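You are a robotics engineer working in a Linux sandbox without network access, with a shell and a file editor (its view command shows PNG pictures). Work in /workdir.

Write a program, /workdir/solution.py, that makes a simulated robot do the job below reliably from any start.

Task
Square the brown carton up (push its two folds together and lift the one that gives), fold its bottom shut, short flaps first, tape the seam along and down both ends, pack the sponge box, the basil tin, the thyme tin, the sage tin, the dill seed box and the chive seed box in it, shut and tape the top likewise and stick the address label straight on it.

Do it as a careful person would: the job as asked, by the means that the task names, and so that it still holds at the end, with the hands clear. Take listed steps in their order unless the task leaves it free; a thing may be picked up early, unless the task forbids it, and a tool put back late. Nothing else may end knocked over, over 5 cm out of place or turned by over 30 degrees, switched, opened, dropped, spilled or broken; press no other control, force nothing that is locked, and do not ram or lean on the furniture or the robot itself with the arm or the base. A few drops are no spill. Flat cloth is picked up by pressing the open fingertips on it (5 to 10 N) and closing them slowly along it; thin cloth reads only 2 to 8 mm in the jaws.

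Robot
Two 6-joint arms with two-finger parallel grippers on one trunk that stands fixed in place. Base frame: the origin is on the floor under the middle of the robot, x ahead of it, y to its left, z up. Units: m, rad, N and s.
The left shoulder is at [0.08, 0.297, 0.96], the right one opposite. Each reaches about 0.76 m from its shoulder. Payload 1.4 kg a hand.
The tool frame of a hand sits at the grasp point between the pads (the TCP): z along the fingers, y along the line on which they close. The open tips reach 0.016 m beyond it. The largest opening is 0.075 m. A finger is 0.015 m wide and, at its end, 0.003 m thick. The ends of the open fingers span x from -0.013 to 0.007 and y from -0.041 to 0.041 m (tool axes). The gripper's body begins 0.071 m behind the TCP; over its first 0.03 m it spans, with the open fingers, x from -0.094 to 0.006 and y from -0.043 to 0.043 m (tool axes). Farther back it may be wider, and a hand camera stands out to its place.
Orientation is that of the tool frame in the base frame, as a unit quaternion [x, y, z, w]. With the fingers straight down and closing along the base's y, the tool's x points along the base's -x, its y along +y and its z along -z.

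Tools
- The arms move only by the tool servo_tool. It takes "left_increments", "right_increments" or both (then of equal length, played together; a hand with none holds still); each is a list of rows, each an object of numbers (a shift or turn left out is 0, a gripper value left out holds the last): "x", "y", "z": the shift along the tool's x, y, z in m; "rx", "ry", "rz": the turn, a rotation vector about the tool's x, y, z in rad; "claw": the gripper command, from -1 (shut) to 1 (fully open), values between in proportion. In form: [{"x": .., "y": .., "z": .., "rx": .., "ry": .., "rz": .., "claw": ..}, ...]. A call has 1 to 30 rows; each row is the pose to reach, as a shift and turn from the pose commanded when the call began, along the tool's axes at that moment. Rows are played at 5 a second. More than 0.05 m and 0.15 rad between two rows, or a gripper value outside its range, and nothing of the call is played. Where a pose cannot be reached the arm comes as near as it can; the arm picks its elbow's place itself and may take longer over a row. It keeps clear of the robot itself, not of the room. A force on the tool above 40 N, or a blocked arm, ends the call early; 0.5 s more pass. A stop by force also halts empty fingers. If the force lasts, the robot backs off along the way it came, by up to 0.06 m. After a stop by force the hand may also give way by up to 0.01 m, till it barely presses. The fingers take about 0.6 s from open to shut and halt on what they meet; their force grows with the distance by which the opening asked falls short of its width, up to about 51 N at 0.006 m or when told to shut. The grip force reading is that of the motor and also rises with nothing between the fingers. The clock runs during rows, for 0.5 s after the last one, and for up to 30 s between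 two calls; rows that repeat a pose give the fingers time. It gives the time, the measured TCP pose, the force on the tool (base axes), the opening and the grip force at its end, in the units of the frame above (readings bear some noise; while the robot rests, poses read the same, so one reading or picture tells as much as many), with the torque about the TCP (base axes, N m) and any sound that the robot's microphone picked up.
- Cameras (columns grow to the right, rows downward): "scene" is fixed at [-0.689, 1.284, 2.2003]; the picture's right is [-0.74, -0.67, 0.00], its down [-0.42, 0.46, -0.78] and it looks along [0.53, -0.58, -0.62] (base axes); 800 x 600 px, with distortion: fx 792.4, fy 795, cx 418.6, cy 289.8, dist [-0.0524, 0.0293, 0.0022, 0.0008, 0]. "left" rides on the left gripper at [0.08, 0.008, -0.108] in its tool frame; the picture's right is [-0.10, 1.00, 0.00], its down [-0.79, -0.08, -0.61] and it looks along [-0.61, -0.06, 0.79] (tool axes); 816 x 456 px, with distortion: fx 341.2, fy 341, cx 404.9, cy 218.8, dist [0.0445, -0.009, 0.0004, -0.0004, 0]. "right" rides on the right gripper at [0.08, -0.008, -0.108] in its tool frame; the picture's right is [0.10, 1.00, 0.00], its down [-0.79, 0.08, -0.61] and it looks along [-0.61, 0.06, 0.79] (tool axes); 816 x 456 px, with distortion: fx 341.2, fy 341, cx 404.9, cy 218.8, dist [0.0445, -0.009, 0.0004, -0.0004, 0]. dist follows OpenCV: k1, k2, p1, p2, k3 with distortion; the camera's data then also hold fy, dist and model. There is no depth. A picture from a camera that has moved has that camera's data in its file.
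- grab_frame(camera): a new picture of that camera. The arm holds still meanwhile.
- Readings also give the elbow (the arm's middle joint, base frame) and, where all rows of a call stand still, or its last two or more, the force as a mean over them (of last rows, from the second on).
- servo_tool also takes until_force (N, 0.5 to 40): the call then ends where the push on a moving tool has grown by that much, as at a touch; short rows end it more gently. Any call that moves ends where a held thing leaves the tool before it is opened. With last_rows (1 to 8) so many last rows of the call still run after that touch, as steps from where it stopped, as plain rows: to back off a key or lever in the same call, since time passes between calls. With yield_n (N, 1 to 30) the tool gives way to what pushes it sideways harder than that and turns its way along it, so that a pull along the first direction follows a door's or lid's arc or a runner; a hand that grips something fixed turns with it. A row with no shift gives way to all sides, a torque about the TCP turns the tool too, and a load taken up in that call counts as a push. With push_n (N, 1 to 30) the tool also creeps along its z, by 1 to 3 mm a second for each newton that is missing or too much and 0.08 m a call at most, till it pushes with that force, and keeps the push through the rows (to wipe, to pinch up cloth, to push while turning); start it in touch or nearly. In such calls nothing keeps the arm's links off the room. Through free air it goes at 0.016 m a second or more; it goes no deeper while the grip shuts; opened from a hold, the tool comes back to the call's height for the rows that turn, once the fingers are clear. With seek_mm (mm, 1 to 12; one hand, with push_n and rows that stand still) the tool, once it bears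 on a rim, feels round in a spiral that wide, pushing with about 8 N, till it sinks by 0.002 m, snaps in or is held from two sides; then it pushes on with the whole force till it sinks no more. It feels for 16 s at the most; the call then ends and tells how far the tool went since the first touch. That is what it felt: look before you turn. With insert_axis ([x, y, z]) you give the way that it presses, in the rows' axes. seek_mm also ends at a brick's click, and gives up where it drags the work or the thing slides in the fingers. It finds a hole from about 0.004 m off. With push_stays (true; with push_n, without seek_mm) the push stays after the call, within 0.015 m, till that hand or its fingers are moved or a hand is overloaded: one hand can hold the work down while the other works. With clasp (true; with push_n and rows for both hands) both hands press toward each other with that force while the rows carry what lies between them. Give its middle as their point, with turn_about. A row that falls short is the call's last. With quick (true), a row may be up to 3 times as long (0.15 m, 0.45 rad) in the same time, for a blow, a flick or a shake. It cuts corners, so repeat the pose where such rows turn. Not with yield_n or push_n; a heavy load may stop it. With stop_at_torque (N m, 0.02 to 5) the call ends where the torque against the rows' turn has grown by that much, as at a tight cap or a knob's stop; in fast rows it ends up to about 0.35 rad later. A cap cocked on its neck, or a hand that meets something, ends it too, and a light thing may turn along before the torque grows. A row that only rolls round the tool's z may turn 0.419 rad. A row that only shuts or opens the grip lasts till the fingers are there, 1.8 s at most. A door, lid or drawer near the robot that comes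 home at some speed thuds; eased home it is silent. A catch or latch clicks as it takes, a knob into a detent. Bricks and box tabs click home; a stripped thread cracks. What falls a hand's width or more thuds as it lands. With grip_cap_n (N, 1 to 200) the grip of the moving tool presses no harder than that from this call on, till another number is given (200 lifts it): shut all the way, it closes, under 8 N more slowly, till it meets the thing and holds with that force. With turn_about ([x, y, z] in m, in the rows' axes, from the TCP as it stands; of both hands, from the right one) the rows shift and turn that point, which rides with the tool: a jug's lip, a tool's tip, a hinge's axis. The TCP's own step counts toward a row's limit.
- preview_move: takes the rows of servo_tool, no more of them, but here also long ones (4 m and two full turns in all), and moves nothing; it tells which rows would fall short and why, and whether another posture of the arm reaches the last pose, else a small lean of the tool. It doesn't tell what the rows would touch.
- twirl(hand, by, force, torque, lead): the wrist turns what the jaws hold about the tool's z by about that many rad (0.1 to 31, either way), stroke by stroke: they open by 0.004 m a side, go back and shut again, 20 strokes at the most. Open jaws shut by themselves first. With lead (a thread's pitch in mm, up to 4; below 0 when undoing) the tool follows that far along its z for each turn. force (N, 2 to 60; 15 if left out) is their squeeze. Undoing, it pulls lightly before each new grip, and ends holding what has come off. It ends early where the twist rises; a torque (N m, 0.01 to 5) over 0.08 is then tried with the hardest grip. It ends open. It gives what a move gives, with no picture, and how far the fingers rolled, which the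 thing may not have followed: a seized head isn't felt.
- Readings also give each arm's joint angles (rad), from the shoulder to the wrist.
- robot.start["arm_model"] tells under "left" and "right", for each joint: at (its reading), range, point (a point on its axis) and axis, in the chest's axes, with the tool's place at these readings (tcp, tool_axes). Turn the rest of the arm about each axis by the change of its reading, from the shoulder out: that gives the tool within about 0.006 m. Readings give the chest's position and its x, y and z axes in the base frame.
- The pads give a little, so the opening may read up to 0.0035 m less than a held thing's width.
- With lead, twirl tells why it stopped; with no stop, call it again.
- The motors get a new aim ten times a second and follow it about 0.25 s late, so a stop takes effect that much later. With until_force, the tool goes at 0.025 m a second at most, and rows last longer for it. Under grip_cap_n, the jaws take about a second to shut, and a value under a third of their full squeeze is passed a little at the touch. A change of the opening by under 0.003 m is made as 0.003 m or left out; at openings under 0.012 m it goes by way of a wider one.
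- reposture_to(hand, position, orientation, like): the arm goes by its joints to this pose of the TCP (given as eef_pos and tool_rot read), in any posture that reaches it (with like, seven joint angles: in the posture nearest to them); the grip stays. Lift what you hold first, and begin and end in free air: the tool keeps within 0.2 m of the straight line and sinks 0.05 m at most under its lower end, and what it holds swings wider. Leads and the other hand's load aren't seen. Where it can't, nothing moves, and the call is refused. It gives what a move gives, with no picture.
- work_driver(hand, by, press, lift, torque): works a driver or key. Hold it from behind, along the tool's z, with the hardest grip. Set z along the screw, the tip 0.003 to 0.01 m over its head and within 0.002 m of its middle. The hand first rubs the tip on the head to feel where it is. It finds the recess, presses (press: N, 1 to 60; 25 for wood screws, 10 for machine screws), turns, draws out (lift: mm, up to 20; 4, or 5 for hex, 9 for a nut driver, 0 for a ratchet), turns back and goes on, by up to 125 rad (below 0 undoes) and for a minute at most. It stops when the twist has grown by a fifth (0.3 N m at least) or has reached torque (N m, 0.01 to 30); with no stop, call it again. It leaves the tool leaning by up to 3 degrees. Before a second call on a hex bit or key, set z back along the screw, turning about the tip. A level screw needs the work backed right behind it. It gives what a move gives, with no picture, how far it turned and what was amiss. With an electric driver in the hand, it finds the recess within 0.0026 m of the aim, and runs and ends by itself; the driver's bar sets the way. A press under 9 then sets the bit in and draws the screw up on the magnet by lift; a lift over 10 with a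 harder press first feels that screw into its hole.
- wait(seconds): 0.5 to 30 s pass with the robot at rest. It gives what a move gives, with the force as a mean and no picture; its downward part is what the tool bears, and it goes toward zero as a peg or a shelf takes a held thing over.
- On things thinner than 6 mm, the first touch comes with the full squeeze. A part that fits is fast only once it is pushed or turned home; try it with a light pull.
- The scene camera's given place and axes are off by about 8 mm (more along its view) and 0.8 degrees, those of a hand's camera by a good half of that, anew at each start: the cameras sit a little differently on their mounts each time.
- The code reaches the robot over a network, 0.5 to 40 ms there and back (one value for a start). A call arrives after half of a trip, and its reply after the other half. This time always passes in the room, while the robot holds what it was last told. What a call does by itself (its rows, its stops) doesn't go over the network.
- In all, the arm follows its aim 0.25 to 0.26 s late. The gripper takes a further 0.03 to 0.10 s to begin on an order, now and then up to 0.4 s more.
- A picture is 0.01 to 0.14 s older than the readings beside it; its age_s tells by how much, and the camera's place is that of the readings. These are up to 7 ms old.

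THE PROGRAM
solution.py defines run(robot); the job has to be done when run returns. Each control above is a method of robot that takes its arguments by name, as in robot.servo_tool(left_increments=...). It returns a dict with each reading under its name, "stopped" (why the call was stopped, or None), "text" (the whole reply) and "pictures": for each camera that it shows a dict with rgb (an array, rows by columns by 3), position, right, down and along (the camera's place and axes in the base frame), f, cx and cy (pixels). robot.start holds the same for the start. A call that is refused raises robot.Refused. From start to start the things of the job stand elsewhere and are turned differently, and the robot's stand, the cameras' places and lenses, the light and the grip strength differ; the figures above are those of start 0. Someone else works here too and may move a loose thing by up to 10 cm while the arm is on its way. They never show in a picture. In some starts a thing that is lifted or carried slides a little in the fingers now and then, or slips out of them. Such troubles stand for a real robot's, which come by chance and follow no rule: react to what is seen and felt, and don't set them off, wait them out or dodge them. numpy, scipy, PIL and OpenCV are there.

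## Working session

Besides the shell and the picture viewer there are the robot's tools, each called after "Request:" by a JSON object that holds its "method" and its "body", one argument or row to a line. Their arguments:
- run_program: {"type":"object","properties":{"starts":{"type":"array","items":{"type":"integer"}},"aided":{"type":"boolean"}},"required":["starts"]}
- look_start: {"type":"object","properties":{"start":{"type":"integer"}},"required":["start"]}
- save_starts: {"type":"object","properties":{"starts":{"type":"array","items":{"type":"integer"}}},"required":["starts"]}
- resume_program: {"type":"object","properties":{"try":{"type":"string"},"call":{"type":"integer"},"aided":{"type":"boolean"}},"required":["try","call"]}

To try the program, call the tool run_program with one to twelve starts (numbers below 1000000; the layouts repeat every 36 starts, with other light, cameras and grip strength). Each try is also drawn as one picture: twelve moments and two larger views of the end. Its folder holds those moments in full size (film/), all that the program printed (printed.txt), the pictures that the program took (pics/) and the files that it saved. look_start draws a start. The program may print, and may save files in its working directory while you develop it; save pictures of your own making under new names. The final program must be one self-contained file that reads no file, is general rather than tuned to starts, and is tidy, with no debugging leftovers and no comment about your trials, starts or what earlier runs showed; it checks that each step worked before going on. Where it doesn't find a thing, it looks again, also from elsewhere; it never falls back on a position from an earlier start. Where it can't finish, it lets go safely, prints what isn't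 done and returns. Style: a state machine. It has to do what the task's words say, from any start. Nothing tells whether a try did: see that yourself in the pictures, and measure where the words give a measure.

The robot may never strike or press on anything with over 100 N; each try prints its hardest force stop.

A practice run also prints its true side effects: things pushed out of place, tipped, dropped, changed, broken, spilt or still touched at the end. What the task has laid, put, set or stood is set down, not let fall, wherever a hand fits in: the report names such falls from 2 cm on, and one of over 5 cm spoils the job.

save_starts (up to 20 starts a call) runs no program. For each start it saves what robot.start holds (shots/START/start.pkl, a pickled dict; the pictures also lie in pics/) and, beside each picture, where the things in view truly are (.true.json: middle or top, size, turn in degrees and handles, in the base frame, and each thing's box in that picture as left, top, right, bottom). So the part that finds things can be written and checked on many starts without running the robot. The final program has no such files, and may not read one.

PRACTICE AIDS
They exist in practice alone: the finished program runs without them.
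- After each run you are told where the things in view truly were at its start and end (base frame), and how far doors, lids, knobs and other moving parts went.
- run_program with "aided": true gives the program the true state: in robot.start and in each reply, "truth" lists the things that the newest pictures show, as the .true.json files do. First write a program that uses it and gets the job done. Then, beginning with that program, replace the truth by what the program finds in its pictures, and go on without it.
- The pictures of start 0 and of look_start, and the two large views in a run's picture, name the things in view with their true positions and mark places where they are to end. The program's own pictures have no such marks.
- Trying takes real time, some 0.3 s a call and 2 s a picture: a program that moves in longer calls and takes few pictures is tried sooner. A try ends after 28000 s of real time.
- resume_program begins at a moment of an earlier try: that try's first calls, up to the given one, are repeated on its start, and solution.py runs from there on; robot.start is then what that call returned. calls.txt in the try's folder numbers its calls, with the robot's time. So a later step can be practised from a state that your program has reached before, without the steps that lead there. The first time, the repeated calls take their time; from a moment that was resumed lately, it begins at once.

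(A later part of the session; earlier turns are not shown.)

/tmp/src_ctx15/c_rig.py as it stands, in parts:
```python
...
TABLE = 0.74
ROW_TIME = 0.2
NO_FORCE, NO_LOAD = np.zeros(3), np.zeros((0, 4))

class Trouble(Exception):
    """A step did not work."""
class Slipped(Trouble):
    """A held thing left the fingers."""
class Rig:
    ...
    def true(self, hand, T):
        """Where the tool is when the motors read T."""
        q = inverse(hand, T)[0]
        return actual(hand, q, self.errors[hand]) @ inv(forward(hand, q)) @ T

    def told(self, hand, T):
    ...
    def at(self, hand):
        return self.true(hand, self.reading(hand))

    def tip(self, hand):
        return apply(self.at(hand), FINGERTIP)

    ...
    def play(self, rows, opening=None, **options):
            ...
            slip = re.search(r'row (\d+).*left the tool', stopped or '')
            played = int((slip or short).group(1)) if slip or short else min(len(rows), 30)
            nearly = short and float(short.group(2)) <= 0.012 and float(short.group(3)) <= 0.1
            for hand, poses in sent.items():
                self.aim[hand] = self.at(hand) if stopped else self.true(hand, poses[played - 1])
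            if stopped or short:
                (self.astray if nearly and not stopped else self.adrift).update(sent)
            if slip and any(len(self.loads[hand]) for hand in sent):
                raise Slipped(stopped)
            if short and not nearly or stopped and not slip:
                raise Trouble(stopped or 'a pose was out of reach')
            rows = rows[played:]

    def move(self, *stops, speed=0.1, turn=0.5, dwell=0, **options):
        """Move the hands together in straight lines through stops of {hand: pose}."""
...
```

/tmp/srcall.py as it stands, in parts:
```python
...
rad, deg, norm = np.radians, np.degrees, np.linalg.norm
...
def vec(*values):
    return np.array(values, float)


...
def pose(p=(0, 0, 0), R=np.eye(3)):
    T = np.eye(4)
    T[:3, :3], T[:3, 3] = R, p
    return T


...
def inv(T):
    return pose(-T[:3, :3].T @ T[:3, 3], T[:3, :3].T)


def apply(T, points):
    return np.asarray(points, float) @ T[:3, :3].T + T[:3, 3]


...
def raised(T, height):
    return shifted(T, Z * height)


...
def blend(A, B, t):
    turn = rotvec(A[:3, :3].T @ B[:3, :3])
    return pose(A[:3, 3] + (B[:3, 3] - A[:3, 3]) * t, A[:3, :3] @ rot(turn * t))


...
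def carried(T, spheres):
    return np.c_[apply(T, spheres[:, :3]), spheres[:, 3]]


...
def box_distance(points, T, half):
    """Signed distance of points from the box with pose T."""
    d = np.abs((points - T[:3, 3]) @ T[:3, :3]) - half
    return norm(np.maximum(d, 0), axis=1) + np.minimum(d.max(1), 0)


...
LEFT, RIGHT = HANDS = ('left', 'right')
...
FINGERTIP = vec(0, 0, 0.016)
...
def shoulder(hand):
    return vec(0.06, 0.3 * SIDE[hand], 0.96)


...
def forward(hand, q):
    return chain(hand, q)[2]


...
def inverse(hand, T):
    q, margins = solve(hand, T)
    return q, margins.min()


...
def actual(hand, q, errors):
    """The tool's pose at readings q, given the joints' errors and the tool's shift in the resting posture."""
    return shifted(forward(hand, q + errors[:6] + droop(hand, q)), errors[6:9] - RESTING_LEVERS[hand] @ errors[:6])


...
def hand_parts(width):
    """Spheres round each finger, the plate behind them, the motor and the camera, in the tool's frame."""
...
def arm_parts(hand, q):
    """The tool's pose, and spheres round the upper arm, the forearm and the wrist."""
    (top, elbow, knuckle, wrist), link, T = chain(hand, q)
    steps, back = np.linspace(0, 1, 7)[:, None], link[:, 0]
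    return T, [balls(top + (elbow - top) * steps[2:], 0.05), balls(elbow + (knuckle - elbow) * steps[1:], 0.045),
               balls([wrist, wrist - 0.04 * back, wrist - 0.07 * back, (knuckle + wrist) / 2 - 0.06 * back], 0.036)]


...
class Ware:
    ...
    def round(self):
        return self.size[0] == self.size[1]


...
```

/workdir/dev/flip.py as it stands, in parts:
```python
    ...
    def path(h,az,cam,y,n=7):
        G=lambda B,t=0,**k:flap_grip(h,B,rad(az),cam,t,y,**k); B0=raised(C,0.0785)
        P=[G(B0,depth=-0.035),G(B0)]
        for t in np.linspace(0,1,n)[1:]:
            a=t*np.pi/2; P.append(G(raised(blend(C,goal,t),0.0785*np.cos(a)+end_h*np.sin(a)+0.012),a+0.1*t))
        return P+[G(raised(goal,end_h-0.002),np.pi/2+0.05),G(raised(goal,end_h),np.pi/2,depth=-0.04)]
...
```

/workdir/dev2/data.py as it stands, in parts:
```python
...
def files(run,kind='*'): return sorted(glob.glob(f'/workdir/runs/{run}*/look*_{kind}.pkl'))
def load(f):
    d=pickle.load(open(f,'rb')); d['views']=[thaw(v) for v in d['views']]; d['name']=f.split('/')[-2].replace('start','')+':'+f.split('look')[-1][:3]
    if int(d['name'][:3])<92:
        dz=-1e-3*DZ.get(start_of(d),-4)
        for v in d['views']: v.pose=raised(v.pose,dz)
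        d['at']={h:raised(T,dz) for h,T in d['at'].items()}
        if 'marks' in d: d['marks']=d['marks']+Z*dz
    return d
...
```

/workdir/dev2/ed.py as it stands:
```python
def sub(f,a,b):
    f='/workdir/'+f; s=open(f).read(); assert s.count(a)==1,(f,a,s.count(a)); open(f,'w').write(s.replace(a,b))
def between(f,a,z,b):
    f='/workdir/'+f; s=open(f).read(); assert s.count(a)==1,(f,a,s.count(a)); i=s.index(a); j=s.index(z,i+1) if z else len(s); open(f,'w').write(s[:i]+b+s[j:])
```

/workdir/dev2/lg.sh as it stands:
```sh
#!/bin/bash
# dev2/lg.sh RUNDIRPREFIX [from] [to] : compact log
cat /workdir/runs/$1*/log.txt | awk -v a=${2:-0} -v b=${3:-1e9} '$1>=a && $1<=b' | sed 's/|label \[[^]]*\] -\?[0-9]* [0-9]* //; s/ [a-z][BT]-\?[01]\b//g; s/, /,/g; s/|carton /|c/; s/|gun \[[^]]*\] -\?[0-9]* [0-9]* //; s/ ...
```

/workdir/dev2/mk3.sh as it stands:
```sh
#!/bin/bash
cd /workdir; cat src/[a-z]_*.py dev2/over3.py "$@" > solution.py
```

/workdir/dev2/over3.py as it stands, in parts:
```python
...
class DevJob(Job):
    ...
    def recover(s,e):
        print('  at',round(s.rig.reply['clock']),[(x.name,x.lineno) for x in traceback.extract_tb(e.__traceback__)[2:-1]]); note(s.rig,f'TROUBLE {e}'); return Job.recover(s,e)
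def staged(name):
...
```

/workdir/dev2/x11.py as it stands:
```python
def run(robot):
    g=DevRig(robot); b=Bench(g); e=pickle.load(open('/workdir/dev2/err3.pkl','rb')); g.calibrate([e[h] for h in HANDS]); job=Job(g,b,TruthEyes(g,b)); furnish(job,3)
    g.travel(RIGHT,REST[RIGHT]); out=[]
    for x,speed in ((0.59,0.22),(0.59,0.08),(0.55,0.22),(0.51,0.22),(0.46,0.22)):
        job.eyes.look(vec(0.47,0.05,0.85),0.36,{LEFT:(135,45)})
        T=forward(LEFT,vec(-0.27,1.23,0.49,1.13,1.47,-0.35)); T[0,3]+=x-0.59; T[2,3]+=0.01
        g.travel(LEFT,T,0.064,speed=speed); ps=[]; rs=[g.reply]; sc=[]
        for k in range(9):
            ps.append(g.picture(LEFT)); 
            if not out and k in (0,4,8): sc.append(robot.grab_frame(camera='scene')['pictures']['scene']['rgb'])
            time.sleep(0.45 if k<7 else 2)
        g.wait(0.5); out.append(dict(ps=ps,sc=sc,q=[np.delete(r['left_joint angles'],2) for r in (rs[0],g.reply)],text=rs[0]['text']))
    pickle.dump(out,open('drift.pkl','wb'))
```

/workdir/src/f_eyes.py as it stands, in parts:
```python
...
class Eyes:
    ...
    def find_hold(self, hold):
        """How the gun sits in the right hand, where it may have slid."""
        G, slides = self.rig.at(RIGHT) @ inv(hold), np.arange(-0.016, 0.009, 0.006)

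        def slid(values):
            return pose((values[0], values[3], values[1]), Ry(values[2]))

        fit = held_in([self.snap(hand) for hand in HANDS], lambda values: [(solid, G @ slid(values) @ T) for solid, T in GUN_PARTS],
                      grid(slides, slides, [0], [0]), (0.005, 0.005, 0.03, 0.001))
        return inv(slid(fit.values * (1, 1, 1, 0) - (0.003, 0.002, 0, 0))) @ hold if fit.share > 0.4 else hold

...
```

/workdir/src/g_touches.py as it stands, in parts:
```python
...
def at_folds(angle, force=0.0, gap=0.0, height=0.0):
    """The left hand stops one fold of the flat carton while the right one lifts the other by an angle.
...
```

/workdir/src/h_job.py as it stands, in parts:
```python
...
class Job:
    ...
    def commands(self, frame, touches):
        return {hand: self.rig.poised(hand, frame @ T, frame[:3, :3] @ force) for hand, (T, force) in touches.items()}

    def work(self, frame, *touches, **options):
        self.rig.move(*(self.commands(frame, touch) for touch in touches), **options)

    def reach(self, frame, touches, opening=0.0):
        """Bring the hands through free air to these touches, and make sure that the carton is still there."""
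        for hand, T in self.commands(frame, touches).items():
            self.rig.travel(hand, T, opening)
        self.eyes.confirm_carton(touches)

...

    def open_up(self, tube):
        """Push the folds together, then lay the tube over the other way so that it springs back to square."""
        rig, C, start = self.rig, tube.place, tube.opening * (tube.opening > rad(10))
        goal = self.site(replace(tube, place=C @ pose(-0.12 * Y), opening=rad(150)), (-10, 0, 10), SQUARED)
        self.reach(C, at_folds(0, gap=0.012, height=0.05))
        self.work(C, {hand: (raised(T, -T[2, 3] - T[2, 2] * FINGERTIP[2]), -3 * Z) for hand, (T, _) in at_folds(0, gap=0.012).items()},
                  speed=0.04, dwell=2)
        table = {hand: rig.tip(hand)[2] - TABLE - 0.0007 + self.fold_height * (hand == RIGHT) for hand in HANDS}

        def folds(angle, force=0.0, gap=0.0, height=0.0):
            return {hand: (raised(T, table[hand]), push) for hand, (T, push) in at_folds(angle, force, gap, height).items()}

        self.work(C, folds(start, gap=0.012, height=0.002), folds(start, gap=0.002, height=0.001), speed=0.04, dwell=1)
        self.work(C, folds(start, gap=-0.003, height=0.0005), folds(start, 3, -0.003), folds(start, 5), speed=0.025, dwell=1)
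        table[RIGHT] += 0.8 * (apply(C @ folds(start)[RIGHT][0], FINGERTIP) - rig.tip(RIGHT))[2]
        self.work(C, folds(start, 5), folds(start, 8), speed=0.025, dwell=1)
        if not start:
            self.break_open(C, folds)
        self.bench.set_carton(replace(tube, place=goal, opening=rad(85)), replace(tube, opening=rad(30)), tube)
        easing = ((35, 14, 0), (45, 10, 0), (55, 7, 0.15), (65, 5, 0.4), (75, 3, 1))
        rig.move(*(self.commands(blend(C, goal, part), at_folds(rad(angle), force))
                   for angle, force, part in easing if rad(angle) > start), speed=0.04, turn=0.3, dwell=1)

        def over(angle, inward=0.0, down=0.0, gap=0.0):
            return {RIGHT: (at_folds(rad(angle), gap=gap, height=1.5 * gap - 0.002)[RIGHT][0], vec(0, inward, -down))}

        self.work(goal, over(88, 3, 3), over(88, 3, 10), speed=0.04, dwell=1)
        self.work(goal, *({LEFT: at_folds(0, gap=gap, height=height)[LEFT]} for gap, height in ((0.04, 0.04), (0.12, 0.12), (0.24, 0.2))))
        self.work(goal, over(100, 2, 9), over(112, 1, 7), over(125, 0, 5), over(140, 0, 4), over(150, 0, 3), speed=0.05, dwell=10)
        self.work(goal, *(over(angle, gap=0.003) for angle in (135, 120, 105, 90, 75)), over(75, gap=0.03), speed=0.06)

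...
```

```bash
cd /workdir; cat > /tmp/p4.py <<'EOF'
import sys; sys.path.insert(0,'/workdir/dev2')
from ed import *
J='src/h_job.py'
sub('src/c_rig.py',"""        return actual(hand, q, self.errors[hand]) @ inv(forward(hand, q)) @ T
""","""        return raised(actual(hand, q, self.errors[hand]) @ inv(forward(hand, q)) @ T, -HEADROOM)
""")
sub('src/c_rig.py',"""ROW_TIME = 0.2
""","""HEADROOM = 0.0035  # the hands keep this much above their poses, as the arms are stiff upright and would press hard
ROW_TIME = 0.2
""")
sub('src/f_eyes.py',"""        G, slides = self.rig.at(RIGHT) @ inv(hold), np.arange(-0.016, 0.009, 0.006)""","""        G, slides = self.rig.at(RIGHT) @ inv(hold), np.arange(-0.018, 0.007, 0.006)""")
between(J,"        self.reach(C, at_folds(0, gap=0.012, height=0.05))","        def folds(",'''        self.reach(C, at_folds(start, gap=0.012, height=0.05))
        table = self.feel_table(C, [LEFT] if start else HANDS)
        table[RIGHT] += self.fold_height

''')
sub(J,"""    def open_up(self, tube):""",'''    def feel_table(self, C, hands):
        """How much higher than reckoned each of these hands finds the table, beside the flat carton's folds."""
        touches = {hand: at_folds(0, gap=0.012)[hand][0] for hand in hands}
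        self.work(C, {hand: (raised(T, -apply(T, FINGERTIP)[2] - 0.002), -3 * Z) for hand, T in touches.items()}, speed=0.04, dwell=2)
        return Counter({hand: self.rig.tip(hand)[2] - TABLE - 0.0007 for hand in hands})

    def open_up(self, tube):''')
sub(J,"""        rig.move(*(self.commands(blend(C, goal, part), at_folds(rad(angle), force))
                   for angle, force, part in easing if rad(angle) > start), speed=0.04, turn=0.3, dwell=1)
""","""        rig.move(*(self.commands(blend(C, goal, part), folds(rad(angle), force, height=0.0015))
                   for angle, force, part in easing if rad(angle) > start), speed=0.04, turn=0.3, dwell=2)
        goal = goal @ pose(Y * np.clip(apply(inv(goal), rig.tip(LEFT))[1] - 0.112, 0, 0.02))
""")
EOF
python3 /tmp/p4.py; dev2/mk3.sh; grep -n "def open_up" -A34 src/h_job.py | head -50; for r in 091_start19 091_start18; do dev2/lg.sh $r 200 330 | grep open_up | tail -6; done
```

```text
235:    def open_up(self, tube):
236-        """Push the folds together, then lay the tube over the other way so that it springs back to square."""
237-        rig, C, start = self.rig, tube.place, tube.opening * (tube.opening > rad(10))
238-        goal = self.site(replace(tube, place=C @ pose(-0.12 * Y), opening=rad(150)), (-10, 0, 10), SQUARED)
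239-        self.reach(C, at_folds(start, gap=0.012, height=0.05))
240-        table = self.feel_table(C, [LEFT] if start else HANDS)
241-        table[RIGHT] += self.fold_height
242-
243-        def folds(angle, force=0.0, gap=0.0, height=0.0):
244-            return {hand: (raised(T, table[hand]), push) for hand, (T, push) in at_folds(angle, force, gap, height).items()}
245-
246-        self.work(C, folds(start, gap=0.012, height=0.002), folds(start, gap=0.002, height=0.001), speed=0.04, dwell=1)
247-        self.work(C, folds(start, gap=-0.003, height=0.0005), folds(start, 3, -0.003), folds(start, 5), speed=0.025, dwell=1)
248-        table[RIGHT] += 0.8 * (apply(C @ folds(start)[RIGHT][0], FINGERTIP) - rig.tip(RIGHT))[2]
249-        self.work(C, folds(start, 5), folds(start, 8), speed=0.025, dwell=1)
250-        if not start:
251-            self.break_open(C, folds)
252-        self.bench.set_carton(replace(tube, place=goal, opening=rad(85)), replace(tube, opening=rad(30)), tube)
253-        easing = ((35, 14, 0), (45, 10, 0), (55, 7, 0.15), (65, 5, 0.4), (75, 3, 1))
254-        rig.move(*(self.commands(blend(C, goal, part), folds(rad(angle), force, height=0.0015))
255-                   for angle, force, part in easing if rad(angle) > start), speed=0.04, turn=0.3, dwell=2)
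256-        goal = goal @ pose(Y * np.clip(apply(inv(goal), rig.tip(LEFT))[1] - 0.112, 0, 0.02))
257-
258-        def over(angle, inward=0.0, down=0.0, gap=0.0):
259-            return {RIGHT: (at_folds(rad(angle), gap=gap, height=1.5 * gap - 0.002)[RIGHT][0], vec(0, inward, -down))}
260-
261-        self.work(goal, over(88, 3, 3), over(88, 3, 10), speed=0.04, dwell=1)
262-        self.work(goal, *({LEFT: at_folds(0, gap=gap, height=height)[LEFT]} for gap, height in ((0.04, 0.04), (0.12, 0.12), (0.24, 0.2))))
263-        self.work(goal, over(100, 2, 9), over(112, 1, 7), over(125, 0, 5), over(140, 0, 4), over(150, 0, 3), speed=0.05, dwell=10)
264-        self.work(goal, *(over(angle, gap=0.003) for angle in (135, 120, 105, 90, 75)), over(75, gap=0.03), speed=0.06)
265-
266-    def break_open(self, C, folds):
267-        """Squeeze the flat carton and lift one fold; if it gives, the fingertips come a little nearer to each other."""
268-        def span():
269-            return norm(self.rig.tip(LEFT) - self.rig.tip(RIGHT))
237.0 open_up:1480 bW178 lW2 rW2 |c[0.442,0.012,0.742] -92 0 l[433,121,739]F[0,6,5]w0 r[422,-246,747]F[0,-6,-1]w0
247.2 open_up:1484 bW106 lW74 rW74 |c[0.436,-0.108,0.745] -93 0 l[428,4,740]F[-1,3,1]w0 r[421,-259,889]F[-4,0,1]w0
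249.3 open_up:1490 bW92 lW88 rW88 |c[0.436,-0.108,0.743] -93 1 l[428,4,740]F[-1,3,0]w0 r[421,-226,889]F[2,-3,9]w0
253.3 open_up:1491 bW93 rW87 |c[0.436,-0.108,0.742] -93 0 l[439,243,939]F[3,0,-2]w0 r[421,-225,889]F[1,-2,9]w0
259.7 open_up:1492 bW45 rW135 |c[0.44,-0.072,0.742] -94 0 l[439,243,941]F[-4,0,-1]w0 r[426,-74,841]F[-2,-10,27]w0
265.4 open_up:1493 bW93 rW87 |c[0.434,-0.101,0.742] -92 0 l[440,242,941]F[-3,0,0]w0 r[420,-290,930]F[-6,1,-2]w0
232.8 open_up:1480 bW178 lW2 rW2 |c[0.374,0.042,0.742] -94 0 l[369,149,738]F[2,9,10]w0 r[348,-217,750]F[4,-3,-2]w0
242.9 open_up:1484 bW107 lW73 rW73 |c[0.397,-0.082,0.743] -101 1 l[405,27,739]F[-4,7,3]w0 r[362,-235,888]F[4,-2,1]w0
245.0 open_up:1490 bW93 lW87 rW87 |c[0.397,-0.082,0.743] -101 1 l[405,27,739]F[-3,7,3]w0 r[368,-201,892]F[2,-2,11]w0
248.9 open_up:1491 bW94 rW86 |c[0.397,-0.082,0.742] -101 0 l[449,259,941]F[-6,0,-2]w0 r[368,-201,892]F[1,-2,12]w0
255.3 open_up:1492 bW45 rW135 |c[0.41,-0.046,0.742] -101 0 l[449,259,941]F[-4,-1,-1]w0 r[396,-49,842]F[-2,-10,27]w0
260.9 open_up:1493 bW95 rW85 |c[0.401,-0.079,0.742] -100 0 l[450,259,941]F[-3,-1,0]w0 r[357,-265,930]F[0,1,-3]w0
```

```bash
cd /workdir; python3 - <<'EOF'
import sys; sys.path.insert(0,'/workdir/dev2')
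from ed import *
sub('src/h_job.py',"-apply(T, FINGERTIP)[2] - 0.002)","-apply(T, FINGERTIP)[2] - 0.003)")
sub('src/c_rig.py',"raise Slipped(stopped)","raise Slipped('what was held slipped from the fingers')")
sub('src/c_rig.py',"raise Trouble(stopped or 'a pose was out of reach')","raise Trouble('a hand met something' if stopped else 'a pose was out of reach')")
sub('dev2/over3.py',"[(x.name,x.lineno) for x in traceback.extract_tb(e.__traceback__)[2:-1]]","' '.join(f'{x.name}:{x.lineno}' for x in traceback.extract_tb(e.__traceback__)[2:] if x.name not in ('play','move','f'))")
EOF
dev2/mk3.sh
```

```text
(no output)
```

Request:
{"method": "run_program", "body": {
  "starts": [1,4,6,8],
  "aided": true
}}

```text
start 1: the program ran to its end; ended at 1766 s after 655 calls; force stops 0; side effects: none; picture: runs/099_start1/film.png
truly, at the start (base frame, m): brown carton middle [0.417, 0.022, 0.742], turned -104.0 degrees; sponge box middle [0.384, 0.276, 0.77], turned 89.0 degrees; brown carton inside top [0.373, 0.032, 0.818], turned -104.0 degrees; basil tin middle [0.56, 0.362, 0.765], turned 78.0 degrees; thyme tin middle [0.472, 0.368, 0.765], turned 86.0 degrees; sage tin middle [0.384, 0.373, 0.765], turned 94.0 degrees; dill seed box middle [0.555, 0.265, 0.761], turned 83.0 degrees; chive seed box middle [0.473, 0.27, 0.761], turned 86.0 degrees; brown carton back bottom flap middle [0.294, -0.102, 0.751], turned to 0.0 degrees (shut 90.0, open 0.0); brown carton front bottom flap middle [0.33, 0.043, 0.742], turned to 0.0 degrees (shut 90.0, open 0.0); brown carton left bottom flap middle [0.343, 0.076, 0.748], turned to 0.0 degrees (shut 90.0, open 0.0); brown carton back wall middle [0.381, -0.124, 0.751], turned to 178.0 degrees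 (shut 90.0, open 0.0); brown carton left wall middle [0.425, 0.056, 0.748], turned to 2.0 degrees (shut 90.0, open 0.0); brown carton back top flap middle [0.467, -0.145, 0.751], turned to 0.0 degrees (shut 90.0, open 0.0); brown carton front top flap middle [0.503, 0.0, 0.742], turned to 0.0 degrees (shut 90.0, open 0.0); brown carton left top flap middle [0.508, 0.035, 0.748], turned to 0.0 degrees (shut 90.0, open 0.0)
truly, at the end (base frame, m): brown carton middle [0.506, -0.043, 0.792], turned -80.0 degrees; address label middle [0.398, -0.07, 0.846], turned 10.0 degrees; green tape gun middle [0.437, -0.347, 0.778], turned 2.0 degrees; brown carton right top flap middle [0.443, -0.132, 0.839], turned to 90.1 degrees (shut 90.0, open 0.0); brown carton right wall middle [0.451, -0.17, 0.792], turned to 88.0 degrees (shut 90.0, open 0.0); tape board middle [0.445, -0.414, 0.744], turned -88.0 degrees; label feeder middle [0.468, -0.481, 0.786], turned -88.0 degrees; brown carton back top flap middle [0.394, -0.069, 0.843], turned to 90.0 degrees (shut 90.0, open 0.0); brown carton back wall middle [0.356, -0.076, 0.792], turned to 92.0 degrees (shut 90.0, open 0.0); goods board middle [0.469, 0.318, 0.744], turned 86.0 degrees; brown carton front top flap middle [0.469, -0.05, 0.843], turned to 90.2 degrees (shut 90.0, open 0.0); brown carton left top flap middle [0.419, 0.013, 0.839], turned to 89.9 degrees (shut 90.0, open 0.0); brown carton left bottom flap middle [0.419, 0.013, 0.745], turned to 89.7 degrees (shut 90.0, open 0.0); brown carton left wall middle [0.411, 0.05, 0.792], turned to 88.0 degrees (shut 90.0, open 0.0)
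truly, parts that move: brown carton back bottom flap turns from 90 (shut) to 0 (open) degrees: 0 at the start, -1.5 to 90.4 on the way, 90 at the end; brown carton front bottom flap turns from 90 (shut) to 0 (open) degrees: 0 at the start, -1.5 to 90.4 on the way, 90 at the end; brown carton left bottom flap turns from 90 (shut) to 0 (open) degrees: 0 at the start, 0 to 151.5 on the way, 89.7 at the end; brown carton back wall turns from 90 (shut) to 0 (open) degrees: 178 at the start, 45 to 178 on the way, 92 at the end; brown carton left wall turns from 90 (shut) to 0 (open) degrees: 2 at the start, 2 to 89.7 on the way, 88 at the end; brown carton back top flap turns from 90 (shut) to 0 (open) degrees: 0 at the start, -7.4 to 90.3 on the way, 90 at the end; brown carton front top flap turns from 90 (shut) to 0 (open) degrees: 0 at the start, -10.9 to 90.3 on the way, 90.2 at the end; brown carton left top flap turns from 90 (shut) to 0 (open) degrees: 0 at the start, -2.3 to 141.3 on the way, 89.9 at the end
SURVEY 0; SQUARE 155; STAND 252; FOLD_SHORT 300; FOLD_LONG 353; Trying to fold the long flaps: a pose was out of reach.
  at 372 fold_long:2015 fold_flap:2029 reach:1769 travel:519
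TAPE 460; CHECK_TAPE 661; TURN 708; PACK 788; FOLD_SHORT 1159; FOLD_LONG 1351; TAPE 1432; CHECK_TAPE 1601; RETURN_GUN 1648; LABEL 1674; DONE 1755; END DONE 1766 cpu 365

start 4: the program ran to its end; ended at 1720 s after 643 calls; force stops 0; side effects: none; picture: runs/099_start4/film.png
truly, at the start (base frame, m): brown carton middle [0.435, 0.112, 0.742], turned -74.0 degrees; sponge box middle [0.45, 0.359, 0.77], turned 88.0 degrees; brown carton inside top [0.392, 0.1, 0.818], turned -74.0 degrees; basil tin middle [0.626, 0.444, 0.765], turned 78.0 degrees; thyme tin middle [0.539, 0.45, 0.765], turned 86.0 degrees; sage tin middle [0.451, 0.456, 0.765], turned 94.0 degrees; dill seed box middle [0.622, 0.347, 0.761], turned 83.0 degrees; chive seed box middle [0.54, 0.353, 0.761], turned 86.0 degrees; address label middle [0.489, -0.423, 0.824], turned -78.0 degrees; brown carton back bottom flap middle [0.39, -0.056, 0.751], turned to 0.0 degrees (shut 90.0, open 0.0); brown carton front bottom flap middle [0.349, 0.088, 0.742], turned to 0.0 degrees (shut 90.0, open 0.0); brown carton left bottom flap middle [0.343, 0.123, 0.748], turned to 0.0 degrees (shut 90.0, open 0.0); brown carton back wall middle [0.476, -0.032, 0.751], turned to 178.0 degrees (shut 90.0, open 0.0); brown carton left wall middle [0.425, 0.146, 0.748], turned to 2.0 degrees (shut 90.0, open 0.0); brown carton back top flap middle [0.561, -0.008, 0.751], turned to 0.0 degrees (shut 90.0, open 0.0); brown carton front top flap middle [0.52, 0.136, 0.742], turned to 0.0 degrees (shut 90.0, open 0.0)
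truly, at the end (base frame, m): brown carton middle [0.507, -0.043, 0.792], turned -80.0 degrees; address label middle [0.396, -0.071, 0.846], turned 9.0 degrees; green tape gun middle [0.457, -0.291, 0.778], turned 12.0 degrees; brown carton right top flap middle [0.444, -0.132, 0.839], turned to 89.7 degrees (shut 90.0, open 0.0); brown carton right wall middle [0.452, -0.17, 0.792], turned to 87.4 degrees (shut 90.0, open 0.0); tape board middle [0.48, -0.356, 0.744], turned -78.0 degrees; label feeder middle [0.515, -0.418, 0.786], turned -78.0 degrees; brown carton back top flap middle [0.395, -0.069, 0.843], turned to 89.9 degrees (shut 90.0, open 0.0); brown carton back wall middle [0.357, -0.076, 0.793], turned to 92.6 degrees (shut 90.0, open 0.0); brown carton front top flap middle [0.47, -0.05, 0.843], turned to 89.8 degrees (shut 90.0, open 0.0); goods board middle [0.535, 0.4, 0.744], turned 86.0 degrees; brown carton left top flap middle [0.421, 0.013, 0.838], turned to 92.5 degrees (shut 90.0, open 0.0); brown carton left bottom flap middle [0.421, 0.013, 0.746], turned to 89.7 degrees (shut 90.0, open 0.0); brown carton left wall middle [0.412, 0.051, 0.792], turned to 87.4 degrees (shut 90.0, open 0.0)
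truly, parts that move: brown carton back bottom flap turns from 90 (shut) to 0 (open) degrees: 0 at the start, -3.6 to 90.4 on the way, 89.9 at the end; brown carton front bottom flap turns from 90 (shut) to 0 (open) degrees: 0 at the start, -3.7 to 90.4 on the way, 89.9 at the end; brown carton left bottom flap turns from 90 (shut) to 0 (open) degrees: 0 at the start, -1.7 to 152.7 on the way, 89.7 at the end; brown carton back wall turns from 90 (shut) to 0 (open) degrees: 178 at the start, 45 to 178 on the way, 92.6 at the end; brown carton left wall turns from 90 (shut) to 0 (open) degrees: 2 at the start, 2 to 91.1 on the way, 87.4 at the end; brown carton back top flap turns from 90 (shut) to 0 (open) degrees: 0 at the start, -9.2 to 90.3 on the way, 89.9 at the end; brown carton front top flap turns from 90 (shut) to 0 (open) degrees: 0 at the start, -10.2 to 90.3 on the way, 89.8 at the end; brown carton left top flap turns from 90 (shut) to 0 (open) degrees: 0 at the start, 0 to 154.1 on the way, 92.5 at the end
SURVEY 0; SQUARE 155; STAND 250; FOLD_SHORT 297; FOLD_LONG 429; TAPE 503; CHECK_TAPE 699; TURN 747; PACK 826; FOLD_SHORT 1189; FOLD_LONG 1306; TAPE 1376; CHECK_TAPE 1554; RETURN_GUN 1602; LABEL 1629; DONE 1709; END DONE 1720 cpu 355

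start 6: the program ran to its end; ended at 548 s after 220 calls; force stops 4, the hardest at 50 N; side effects: pa gun is still touched; picture: runs/099_start6/film.png
truly, at the start (base frame, m): brown carton middle [0.433, 0.125, 0.742], turned -88.0 degrees; sponge box middle [0.555, 0.354, 0.77], turned -162.0 degrees; brown carton inside top [0.389, 0.123, 0.818], turned -88.0 degrees; basil tin middle [0.415, 0.49, 0.765], turned -172.0 degrees; thyme tin middle [0.439, 0.406, 0.765], turned -164.0 degrees; sage tin middle [0.463, 0.321, 0.765], turned -156.0 degrees; dill seed box middle [0.508, 0.519, 0.761], turned -167.0 degrees; chive seed box middle [0.53, 0.44, 0.761], turned -164.0 degrees; address label middle [0.459, -0.379, 0.824], turned -87.0 degrees; brown carton back bottom flap middle [0.351, -0.029, 0.751], turned to 0.0 degrees (shut 90.0, open 0.0); brown carton front bottom flap middle [0.345, 0.121, 0.742], turned to 0.0 degrees (shut 90.0, open 0.0); brown carton back wall middle [0.44, -0.025, 0.751], turned to 178.0 degrees (shut 90.0, open 0.0); brown carton left bottom flap middle [0.347, 0.156, 0.748], turned to 0.0 degrees (shut 90.0, open 0.0); goods board middle [0.487, 0.42, 0.744], turned -164.0 degrees; brown carton left wall middle [0.432, 0.16, 0.748], turned to 2.0 degrees (shut 90.0, open 0.0); brown carton back top flap middle [0.529, -0.021, 0.751], turned to 0.0 degrees (shut 90.0, open 0.0)
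truly, at the end (base frame, m): brown carton middle [0.313, 0.11, 0.866], turned -84.0 degrees; sponge box middle [0.555, 0.354, 0.77], turned -162.0 degrees; basil tin middle [0.415, 0.49, 0.765], turned -172.0 degrees; thyme tin middle [0.439, 0.406, 0.765], turned -164.0 degrees; sage tin middle [0.463, 0.321, 0.765], turned -156.0 degrees; dill seed box middle [0.508, 0.519, 0.761], turned -167.0 degrees; chive seed box middle [0.53, 0.44, 0.761], turned -164.0 degrees; address label middle [0.459, -0.379, 0.824], turned -87.0 degrees; green tape gun middle [0.376, -0.311, 0.933], turned 1.0 degrees; label feeder middle [0.485, -0.378, 0.786], turned -87.0 degrees; tape board middle [0.46, -0.311, 0.744], turned -87.0 degrees; brown carton left wall middle [0.378, 0.226, 0.866], turned to 87.4 degrees (shut 90.0, open 0.0); brown carton left bottom flap middle [0.381, 0.187, 0.913], turned to 90.9 degrees (shut 90.0, open 0.0); goods board middle [0.487, 0.42, 0.744], turned -164.0 degrees; brown carton left top flap middle [0.378, 0.226, 0.782], turned to 0.0 degrees (shut 90.0, open 0.0); brown carton front bottom flap middle [0.343, 0.113, 0.94], turned to 52.6 degrees (shut 90.0, open 0.0)
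truly, parts that move: brown carton back bottom flap turns from 90 (shut) to 0 (open) degrees: 0 at the start, -3.2 to 90.4 on the way, 52.7 at the end; brown carton front bottom flap turns from 90 (shut) to 0 (open) degrees: 0 at the start, -1.5 to 90.3 on the way, 52.6 at the end; brown carton back wall turns from 90 (shut) to 0 (open) degrees: 178 at the start, 45 to 178 on the way, 92.6 at the end; brown carton left bottom flap turns from 90 (shut) to 0 (open) degrees: 0 at the start, 0 to 151.1 on the way, 90.9 at the end; brown carton left wall turns from 90 (shut) to 0 (open) degrees: 2 at the start, 2 to 135.1 on the way, 87.4 at the end; brown carton back top flap turns from 90 (shut) to 0 (open) degrees: 0 at the start, -0.6 to 12.6 on the way, 0.9 at the end; brown carton left top flap turns from 90 (shut) to 0 (open) degrees: 0 at the start, 0 to 0 on the way, 0 at the end; brown carton front top flap turns from 90 (shut) to 0 (open) degrees: 0 at the start, -0.8 to 0.6 on the way, 0.5 at the end
SURVEY 0; SQUARE 156; STAND 346; FOLD_SHORT 392; FOLD_LONG 435; TAPE 502; Trying to tape the seam: a hand met something.
  at 523 tape:2082 move_gun:2075 put_gun:2055 follow:408
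END TAPE 548 cpu 189

start 8: the program ran to its end; ended at 1419 s after 538 calls; force stops 0; side effects: none; picture: runs/099_start8/film.png
truly, at the start (base frame, m): brown carton middle [0.419, 0.025, 0.742], turned -106.0 degrees; sponge box middle [0.544, 0.351, 0.77], turned -97.0 degrees; brown carton inside top [0.376, 0.037, 0.818], turned -106.0 degrees; basil tin middle [0.36, 0.283, 0.765], turned -107.0 degrees; thyme tin middle [0.447, 0.269, 0.765], turned -99.0 degrees; sage tin middle [0.534, 0.255, 0.765], turned -91.0 degrees; dill seed box middle [0.374, 0.379, 0.761], turned -102.0 degrees; chive seed box middle [0.455, 0.366, 0.761], turned -100.0 degrees; address label middle [0.493, -0.498, 0.824], turned -94.0 degrees; brown carton back bottom flap middle [0.292, -0.094, 0.751], turned to 0.0 degrees (shut 90.0, open 0.0); brown carton front bottom flap middle [0.333, 0.05, 0.742], turned to 0.0 degrees (shut 90.0, open 0.0); brown carton left bottom flap middle [0.347, 0.082, 0.748], turned to 0.0 degrees (shut 90.0, open 0.0); goods board middle [0.455, 0.318, 0.744], turned -99.0 degrees; brown carton back wall middle [0.377, -0.119, 0.751], turned to 178.0 degrees (shut 90.0, open 0.0); brown carton left wall middle [0.429, 0.059, 0.748], turned to 2.0 degrees (shut 90.0, open 0.0); brown carton back top flap middle [0.462, -0.144, 0.751], turned to 0.0 degrees (shut 90.0, open 0.0)
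truly, at the end (base frame, m): brown carton middle [0.456, -0.09, 0.792], turned -72.0 degrees; thyme tin middle [0.438, -0.13, 0.763], turned -161.0 degrees; dill seed box middle [0.423, -0.095, 0.79], turned 111.0 degrees; chive seed box middle [0.419, -0.1, 0.814], turned -162.0 degrees; address label middle [0.493, -0.498, 0.824], turned -94.0 degrees; brown carton right top flap middle [0.405, -0.187, 0.84], turned to 88.8 degrees (shut 90.0, open 0.0); green tape gun middle [0.378, -0.375, 0.778], turned 46.0 degrees; brown carton back top flap middle [0.341, -0.135, 0.866], turned to 52.4 degrees (shut 90.0, open 0.0); brown carton right wall middle [0.419, -0.223, 0.792], turned to 87.4 degrees (shut 90.0, open 0.0); brown carton back wall middle [0.312, -0.144, 0.792], turned to 92.6 degrees (shut 90.0, open 0.0); brown carton front top flap middle [0.427, -0.099, 0.866], turned to 52.7 degrees (shut 90.0, open 0.0); brown carton right bottom flap middle [0.405, -0.187, 0.745], turned to 89.7 degrees (shut 90.0, open 0.0); tape board middle [0.503, -0.43, 0.744], turned -94.0 degrees; brown carton left top flap middle [0.362, -0.047, 0.836], turned to 94.2 degrees (shut 90.0, open 0.0); label feeder middle [0.519, -0.5, 0.786], turned -94.0 degrees; goods board middle [0.455, 0.318, 0.744], turned -99.0 degrees
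truly, parts that move: brown carton back bottom flap turns from 90 (shut) to 0 (open) degrees: 0 at the start, -1.4 to 90.4 on the way, 90 at the end; brown carton front bottom flap turns from 90 (shut) to 0 (open) degrees: 0 at the start, -1.5 to 90.4 on the way, 90 at the end; brown carton left bottom flap turns from 90 (shut) to 0 (open) degrees: 0 at the start, 0 to 150.8 on the way, 89.7 at the end; brown carton back wall turns from 90 (shut) to 0 (open) degrees: 178 at the start, 45 to 178 on the way, 92.6 at the end; brown carton left wall turns from 90 (shut) to 0 (open) degrees: 2 at the start, 2 to 90.1 on the way, 87.4 at the end; brown carton back top flap turns from 90 (shut) to 0 (open) degrees: 0 at the start, -7.8 to 90.3 on the way, 52.4 at the end; brown carton left top flap turns from 90 (shut) to 0 (open) degrees: 0 at the start, 0 to 156.6 on the way, 94.2 at the end; brown carton front top flap turns from 90 (shut) to 0 (open) degrees: 0 at the start, -10.6 to 90.3 on the way, 52.7 at the end
SURVEY 0; SQUARE 158; STAND 284; FOLD_SHORT 333; FOLD_LONG 380; TAPE 452; CHECK_TAPE 656; TURN 706; PACK 786; FOLD_SHORT 1134; FOLD_LONG 1323; Trying to fold the long flaps: a pose was out of reach.
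  at 1393 fold_long:2016 find_carton:1379 look:1315 travel:519
END FOLD_LONG 1419 cpu 309
```

```bash
cd /workdir; dev2/lg.sh 099_start6 502 550 200 | sed 's/ b[BT].*|c/ /; s/ l\[[^w]*w[0-9]*//'; grep -h "^52[0-9]" runs/099_start6/log.txt | grep -o "|gun [^l]*" | head -4; echo; dev2/lg.sh 099_start8 1378 1420 330 | sed 's/ b[BT].*|c/ /' | head -12; dev2/lg.sh 099_start1 365 373 330 | sed 's/ b[BT].*|c/ /'
```

```text
511.2 take_gun:2043 [0.313,0.11,0.866] -84 90 r[397,-264,834]F[-2,-1,0]w50
511.2 # gun n1 share 0.58 cpu 1 moved [2,1,0] ERR [3,0,0] 
513.4 take_gun:2043 [0.313,0.11,0.866] -84 90 r[398,-264,808]F[-2,0,1]w50
513.4 # gun n1 share 0.55 cpu 1 moved [-1,0,0] ERR [2,0,1] 
516.1 take_gun:2044 [0.313,0.11,0.866] -84 90 r[396,-263,763]F[0,1,2]w50
517.9 take_gun:2045 [0.313,0.11,0.866] -84 90 r[396,-264,763]F[-1,-1,3]w22
521.4 move_gun:2074 [0.313,0.11,0.866] -84 90 r[321,-333,795]F[0,1,-3]w21
523.1 put_gun:2055 [0.313,0.11,0.866] -84 90 r[321,-335,787]F[0,0,5]w21 STOP stopped in row 3 (right hand) 46 N
523.1 # TROUBLE a hand met something
525.2 back_off:535 [0.313,0.11,0.866] -84 90 r[316,-300,793]F[3,-1,-4]w21
526.5 park_gun:2067 [0.313,0.11,0.866] -84 90 r[315,-338,813]F[-3,2,-5]w21
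528.4 put_gun:2055 [0.313,0.11,0.866] -84 90 r[320,-332,788]F[0,0,8]w21 STOP stopped in row 5 (right hand) 45 N
530.5 back_off:535 [0.313,0.11,0.866] -84 90 r[316,-297,792]F[3,-2,-4]w21
531.8 park_gun:2067 [0.313,0.11,0.866] -84 90 r[316,-341,812]F[-1,1,-7]w21
533.7 put_gun:2055 [0.313,0.11,0.866] -84 90 r[318,-336,787]F[-3,-1,8]w21 STOP stopped in row 5 (right hand) 48 N
535.8 back_off:535 [0.313,0.11,0.866] -84 90 r[313,-301,794]F[2,-1,-4]w21
537.1 park_gun:2067 [0.313,0.11,0.866] -84 90 r[315,-340,813]F[1,0,-7]w21
539.1 put_gun:2055 [0.313,0.11,0.866] -84 90 r[317,-338,786]F[-2,-2,8]w21 STOP stopped in row 5 (right hand) 50 N
543.9 leave:1752 lB91 lW87 |c[0.313,0.11,0.866] -84 90 r[317,-338,787]F[2,-1,3]w21
548.0 leave:1752 lB91 lW87 |c[0.313,0.11,0.866] -84 90 r[329,-330,963]F[-2,1,-4]w21
|gun [0.34, -0.277, 0.779] 59 1 |
|gun [0.337, -0.278, 0.783] 62 7 |
|gun [0.331, -0.244, 0.779] 61 1 |
|gun [0.328, -0.283, 0.793] 63 7 |

1385.9 fold_flap:2033 [0.456,-0.09,0.792] -72 90 l[461,-91,919]F[2,-3,0]w0 r[282,-146,857]F[4,1,0]w0
1388.8 look:1315 [0.456,-0.09,0.792] -72 90 l[315,-23,989]F[2,-2,-1]w75 r[282,-146,857]F[1,2,-1]w0
1393.2 look:1315 [0.456,-0.09,0.792] -72 90 l[315,-22,989]F[1,-1,0]w75 r[231,-167,887]F[-3,2,-1]w74out of reach,approached as far as the arm can: row 18 (row 18: the arm would meet the robot's body; short by 0.004 m and 0.105 rad)
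1393.2 # carton n0 share 0.50 cpu 1  TROUBLE
1393.2 # TROUBLE a pose was out of reach
1394.7 back_off:535 [0.456,-0.09,0.792] -72 90 l[315,-22,989]F[3,-1,0]w75 r[230,-168,887]F[0,0,0]w74out of reach,approached as far as the arm can: row 1 (row 1: the arm would meet the robot's body; short by 0.016 m and 0.07 rad)
1396.3 back_off:535 [0.456,-0.09,0.792] -72 90 l[315,-22,989]F[1,-2,0]w75 r[230,-168,887]F[-1,-1,0]w74out of reach,approached as far as the arm can: row 1 (row 1: the arm would meet the robot's body; short by 0.024 m and 0.052 rad)
1397.9 back_off:535 [0.456,-0.09,0.792] -72 90 l[315,-22,989]F[2,-1,-1]w75 r[230,-168,887]F[-1,0,0]w74out of reach,approached as far as the arm can: row 1 (row 1: the arm would meet the robot's body; short by 0.008 m and 0.017 rad)
1399.6 look:1315 [0.456,-0.09,0.792] -72 90 l[315,-22,989]F[1,-2,0]w75 r[230,-168,887]F[0,1,-1]w74
1400.7 look:1315 [0.456,-0.09,0.792] -72 90 l[315,-22,989]F[1,-2,0]w75 r[230,-168,887]F[0,0,0]w74out of reach,approached as far as the arm can: row 2 (row 2: the arm would meet the robot's body; short by 0.001 m and 0.14 rad)
1400.7 # carton n0 share 0.50 cpu 0  TROUBLE
1401.8 back_off:535 [0.456,-0.09,0.792] -72 90 l[315,-22,989]F[1,-1,0]w75 r[230,-166,887]F[3,0,1]w74
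366.1 fold_flap:2029 [0.309,-0.1,0.866] -81 90 l[489,-70,949]F[0,0,2]w0 r[263,-236,1036]F[0,1,0]w75
371.5 fold_flap:2029 [0.309,-0.1,0.866] -81 90 l[488,-70,947]F[-2,0,-1]w0 r[203,-154,976]F[0,0,-1]w0out of reach,approached as far as the arm can: row 1 (row 1: the arm would meet the robot's body; short by 0.003 m and 0.122 rad)
371.5 # TROUBLE a pose was out of reach
```

View /workdir/runs/099_start1/film.png

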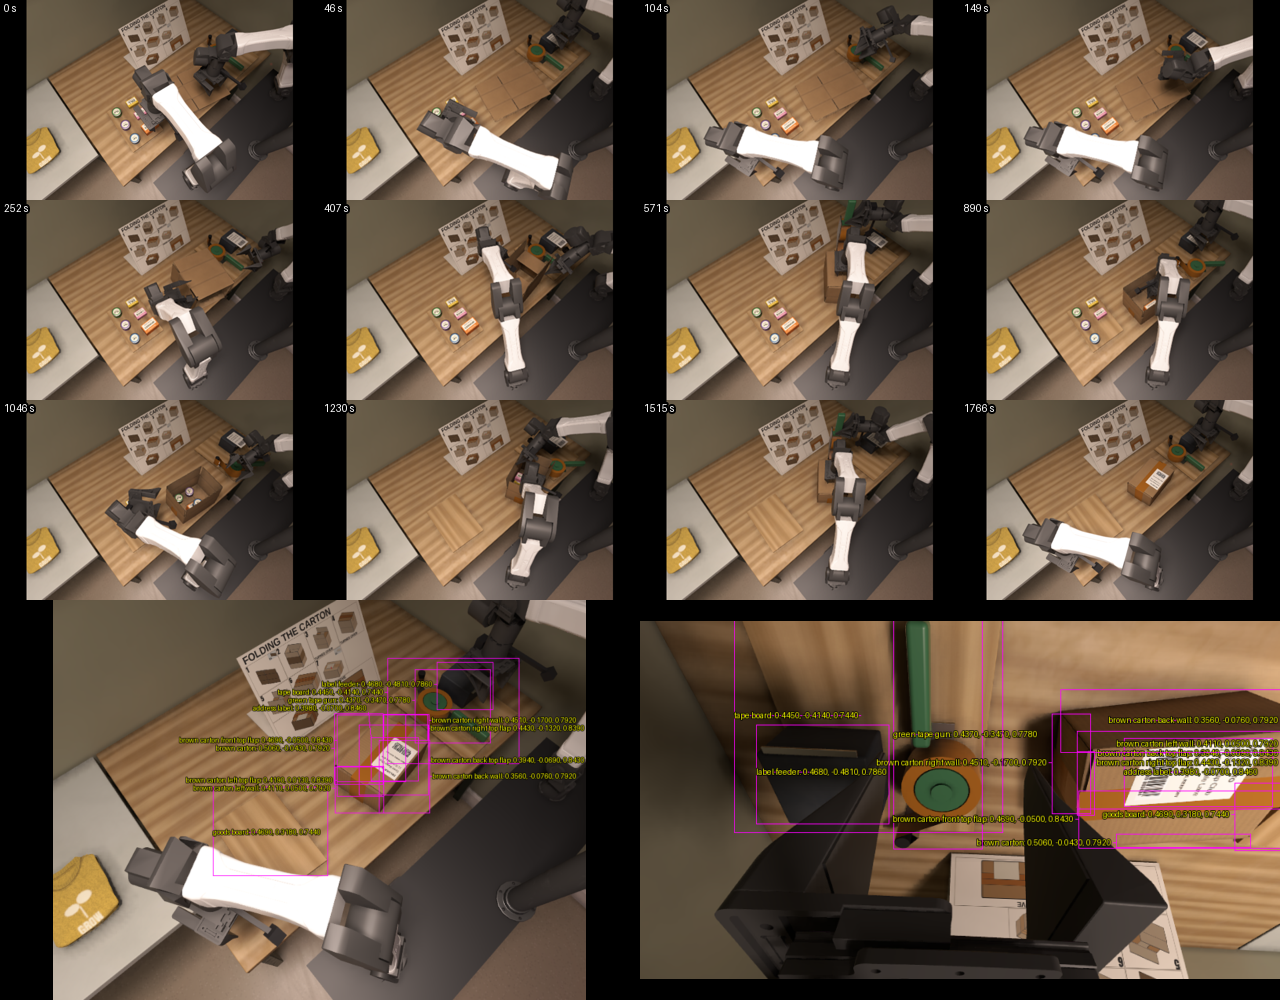

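```bash
cd /workdir; grep -l "meet the robot" runs/*/log.txt | tr '\n' ' '; cat > /tmp/t12.py <<'EOF'
from data import *
class R: start={}
obst={'stand': (pose((0, 0, 0.868)), vec(0.14, 0.48, 0.028)),'column': (pose((0, 0, 0.5)), vec(0.1, 0.1, 0.35)),'mast': (pose((-0.04, 0, 1.3)), vec(0.03, 0.03, 0.4))}
for run,t in (('099_start8',1393.2),('099_start1',None)):
    for f in files(run):
        d=pickle.load(open(f,'rb'))
        if t and abs(d['clock']-t)<0.1:
            T=d['at'][RIGHT]; q=inverse(RIGHT,T)[0]; print(q,T[:3,3]); _,links=arm_parts(RIGHT,q); parts=links+[carried(T,p) for p in hand_parts(0.075)]
            for n,p in zip('upper fore wrist f1 f2 plate motor cam'.split(),parts):
                print(n,p[:,:3].mean(0).round(3),{k:round((box_distance(p[:,:3],*b)-p[:,3]).min(),3) for k,b in obst.items()},'shoulder axis',round((np.hypot(*(p[:,:2]-shoulder(RIGHT)[:2]).T)-p[:,3]).min(),3),'upper',round(between(p,links[0]),3))
EOF
dev2/py /tmp/t12.py; grep -n "137[01]\.\|36[6-9]\.\|37[01]\." runs/099_start1/calls.txt | cut -c1-200 | head; ls runs/099_start8/film | head -20
```

```text
runs/099_start1/log.txt runs/099_start8/log.txt [ 0.1324 -0.253   2.4899  0.6976  0.8871 -0.1867] [ 0.2295 -0.1779  0.8989]
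upper [ 0.036 -0.303  1.13 ] {'stand': np.float64(0.099), 'column': np.float64(0.23), 'mast': np.float64(0.227)} shoulder axis -0.048 upper -0.1
fore [ 0.147 -0.288  1.155] {'stand': np.float64(0.193), 'column': np.float64(0.301), 'mast': np.float64(0.233)} shoulder axis -0.037 upper -0.058
wrist [ 0.296 -0.269  1.057] {'stand': np.float64(0.149), 'column': np.float64(0.265), 'mast': np.float64(0.326)} shoulder axis 0.163 upper 0.115
f1 [ 0.268 -0.217  0.896] {'stand': np.float64(0.096), 'column': np.float64(0.17), 'mast': np.float64(0.302)} shoulder axis 0.183 upper 0.175
f2 [ 0.232 -0.152  0.947] {'stand': np.float64(0.069), 'column': np.float64(0.129), 'mast': np.float64(0.244)} shoulder axis 0.181 upper 0.15
plate [ 0.264 -0.213  0.968] {'stand': np.float64(0.092), 'column': np.float64(0.175), 'mast': np.float64(0.247)} shoulder axis 0.169 upper 0.13
motor [ 0.259 -0.257  1.019] {'stand': np.float64(0.125), 'column': np.float64(0.225), 'mast': np.float64(0.309)} shoulder axis 0.166 upper 0.118
cam [ 0.153 -0.274  0.965] {'stand': np.float64(0.031), 'column': np.float64(0.184), 'mast': np.float64(0.254)} shoulder axis 0.062 upper 0.047
153:153 366.1 s servo_tool
154:154 370.7 s servo_tool
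155:155 371.5 s servo_tool
00_0s.png
01_46s.png
02_81s.png
03_128s.png
04_214s.png
05_310s.png
06_485s.png
07_669s.png
08_883s.png
09_1035s.png
10_1216s.png
11_1419s.png
```

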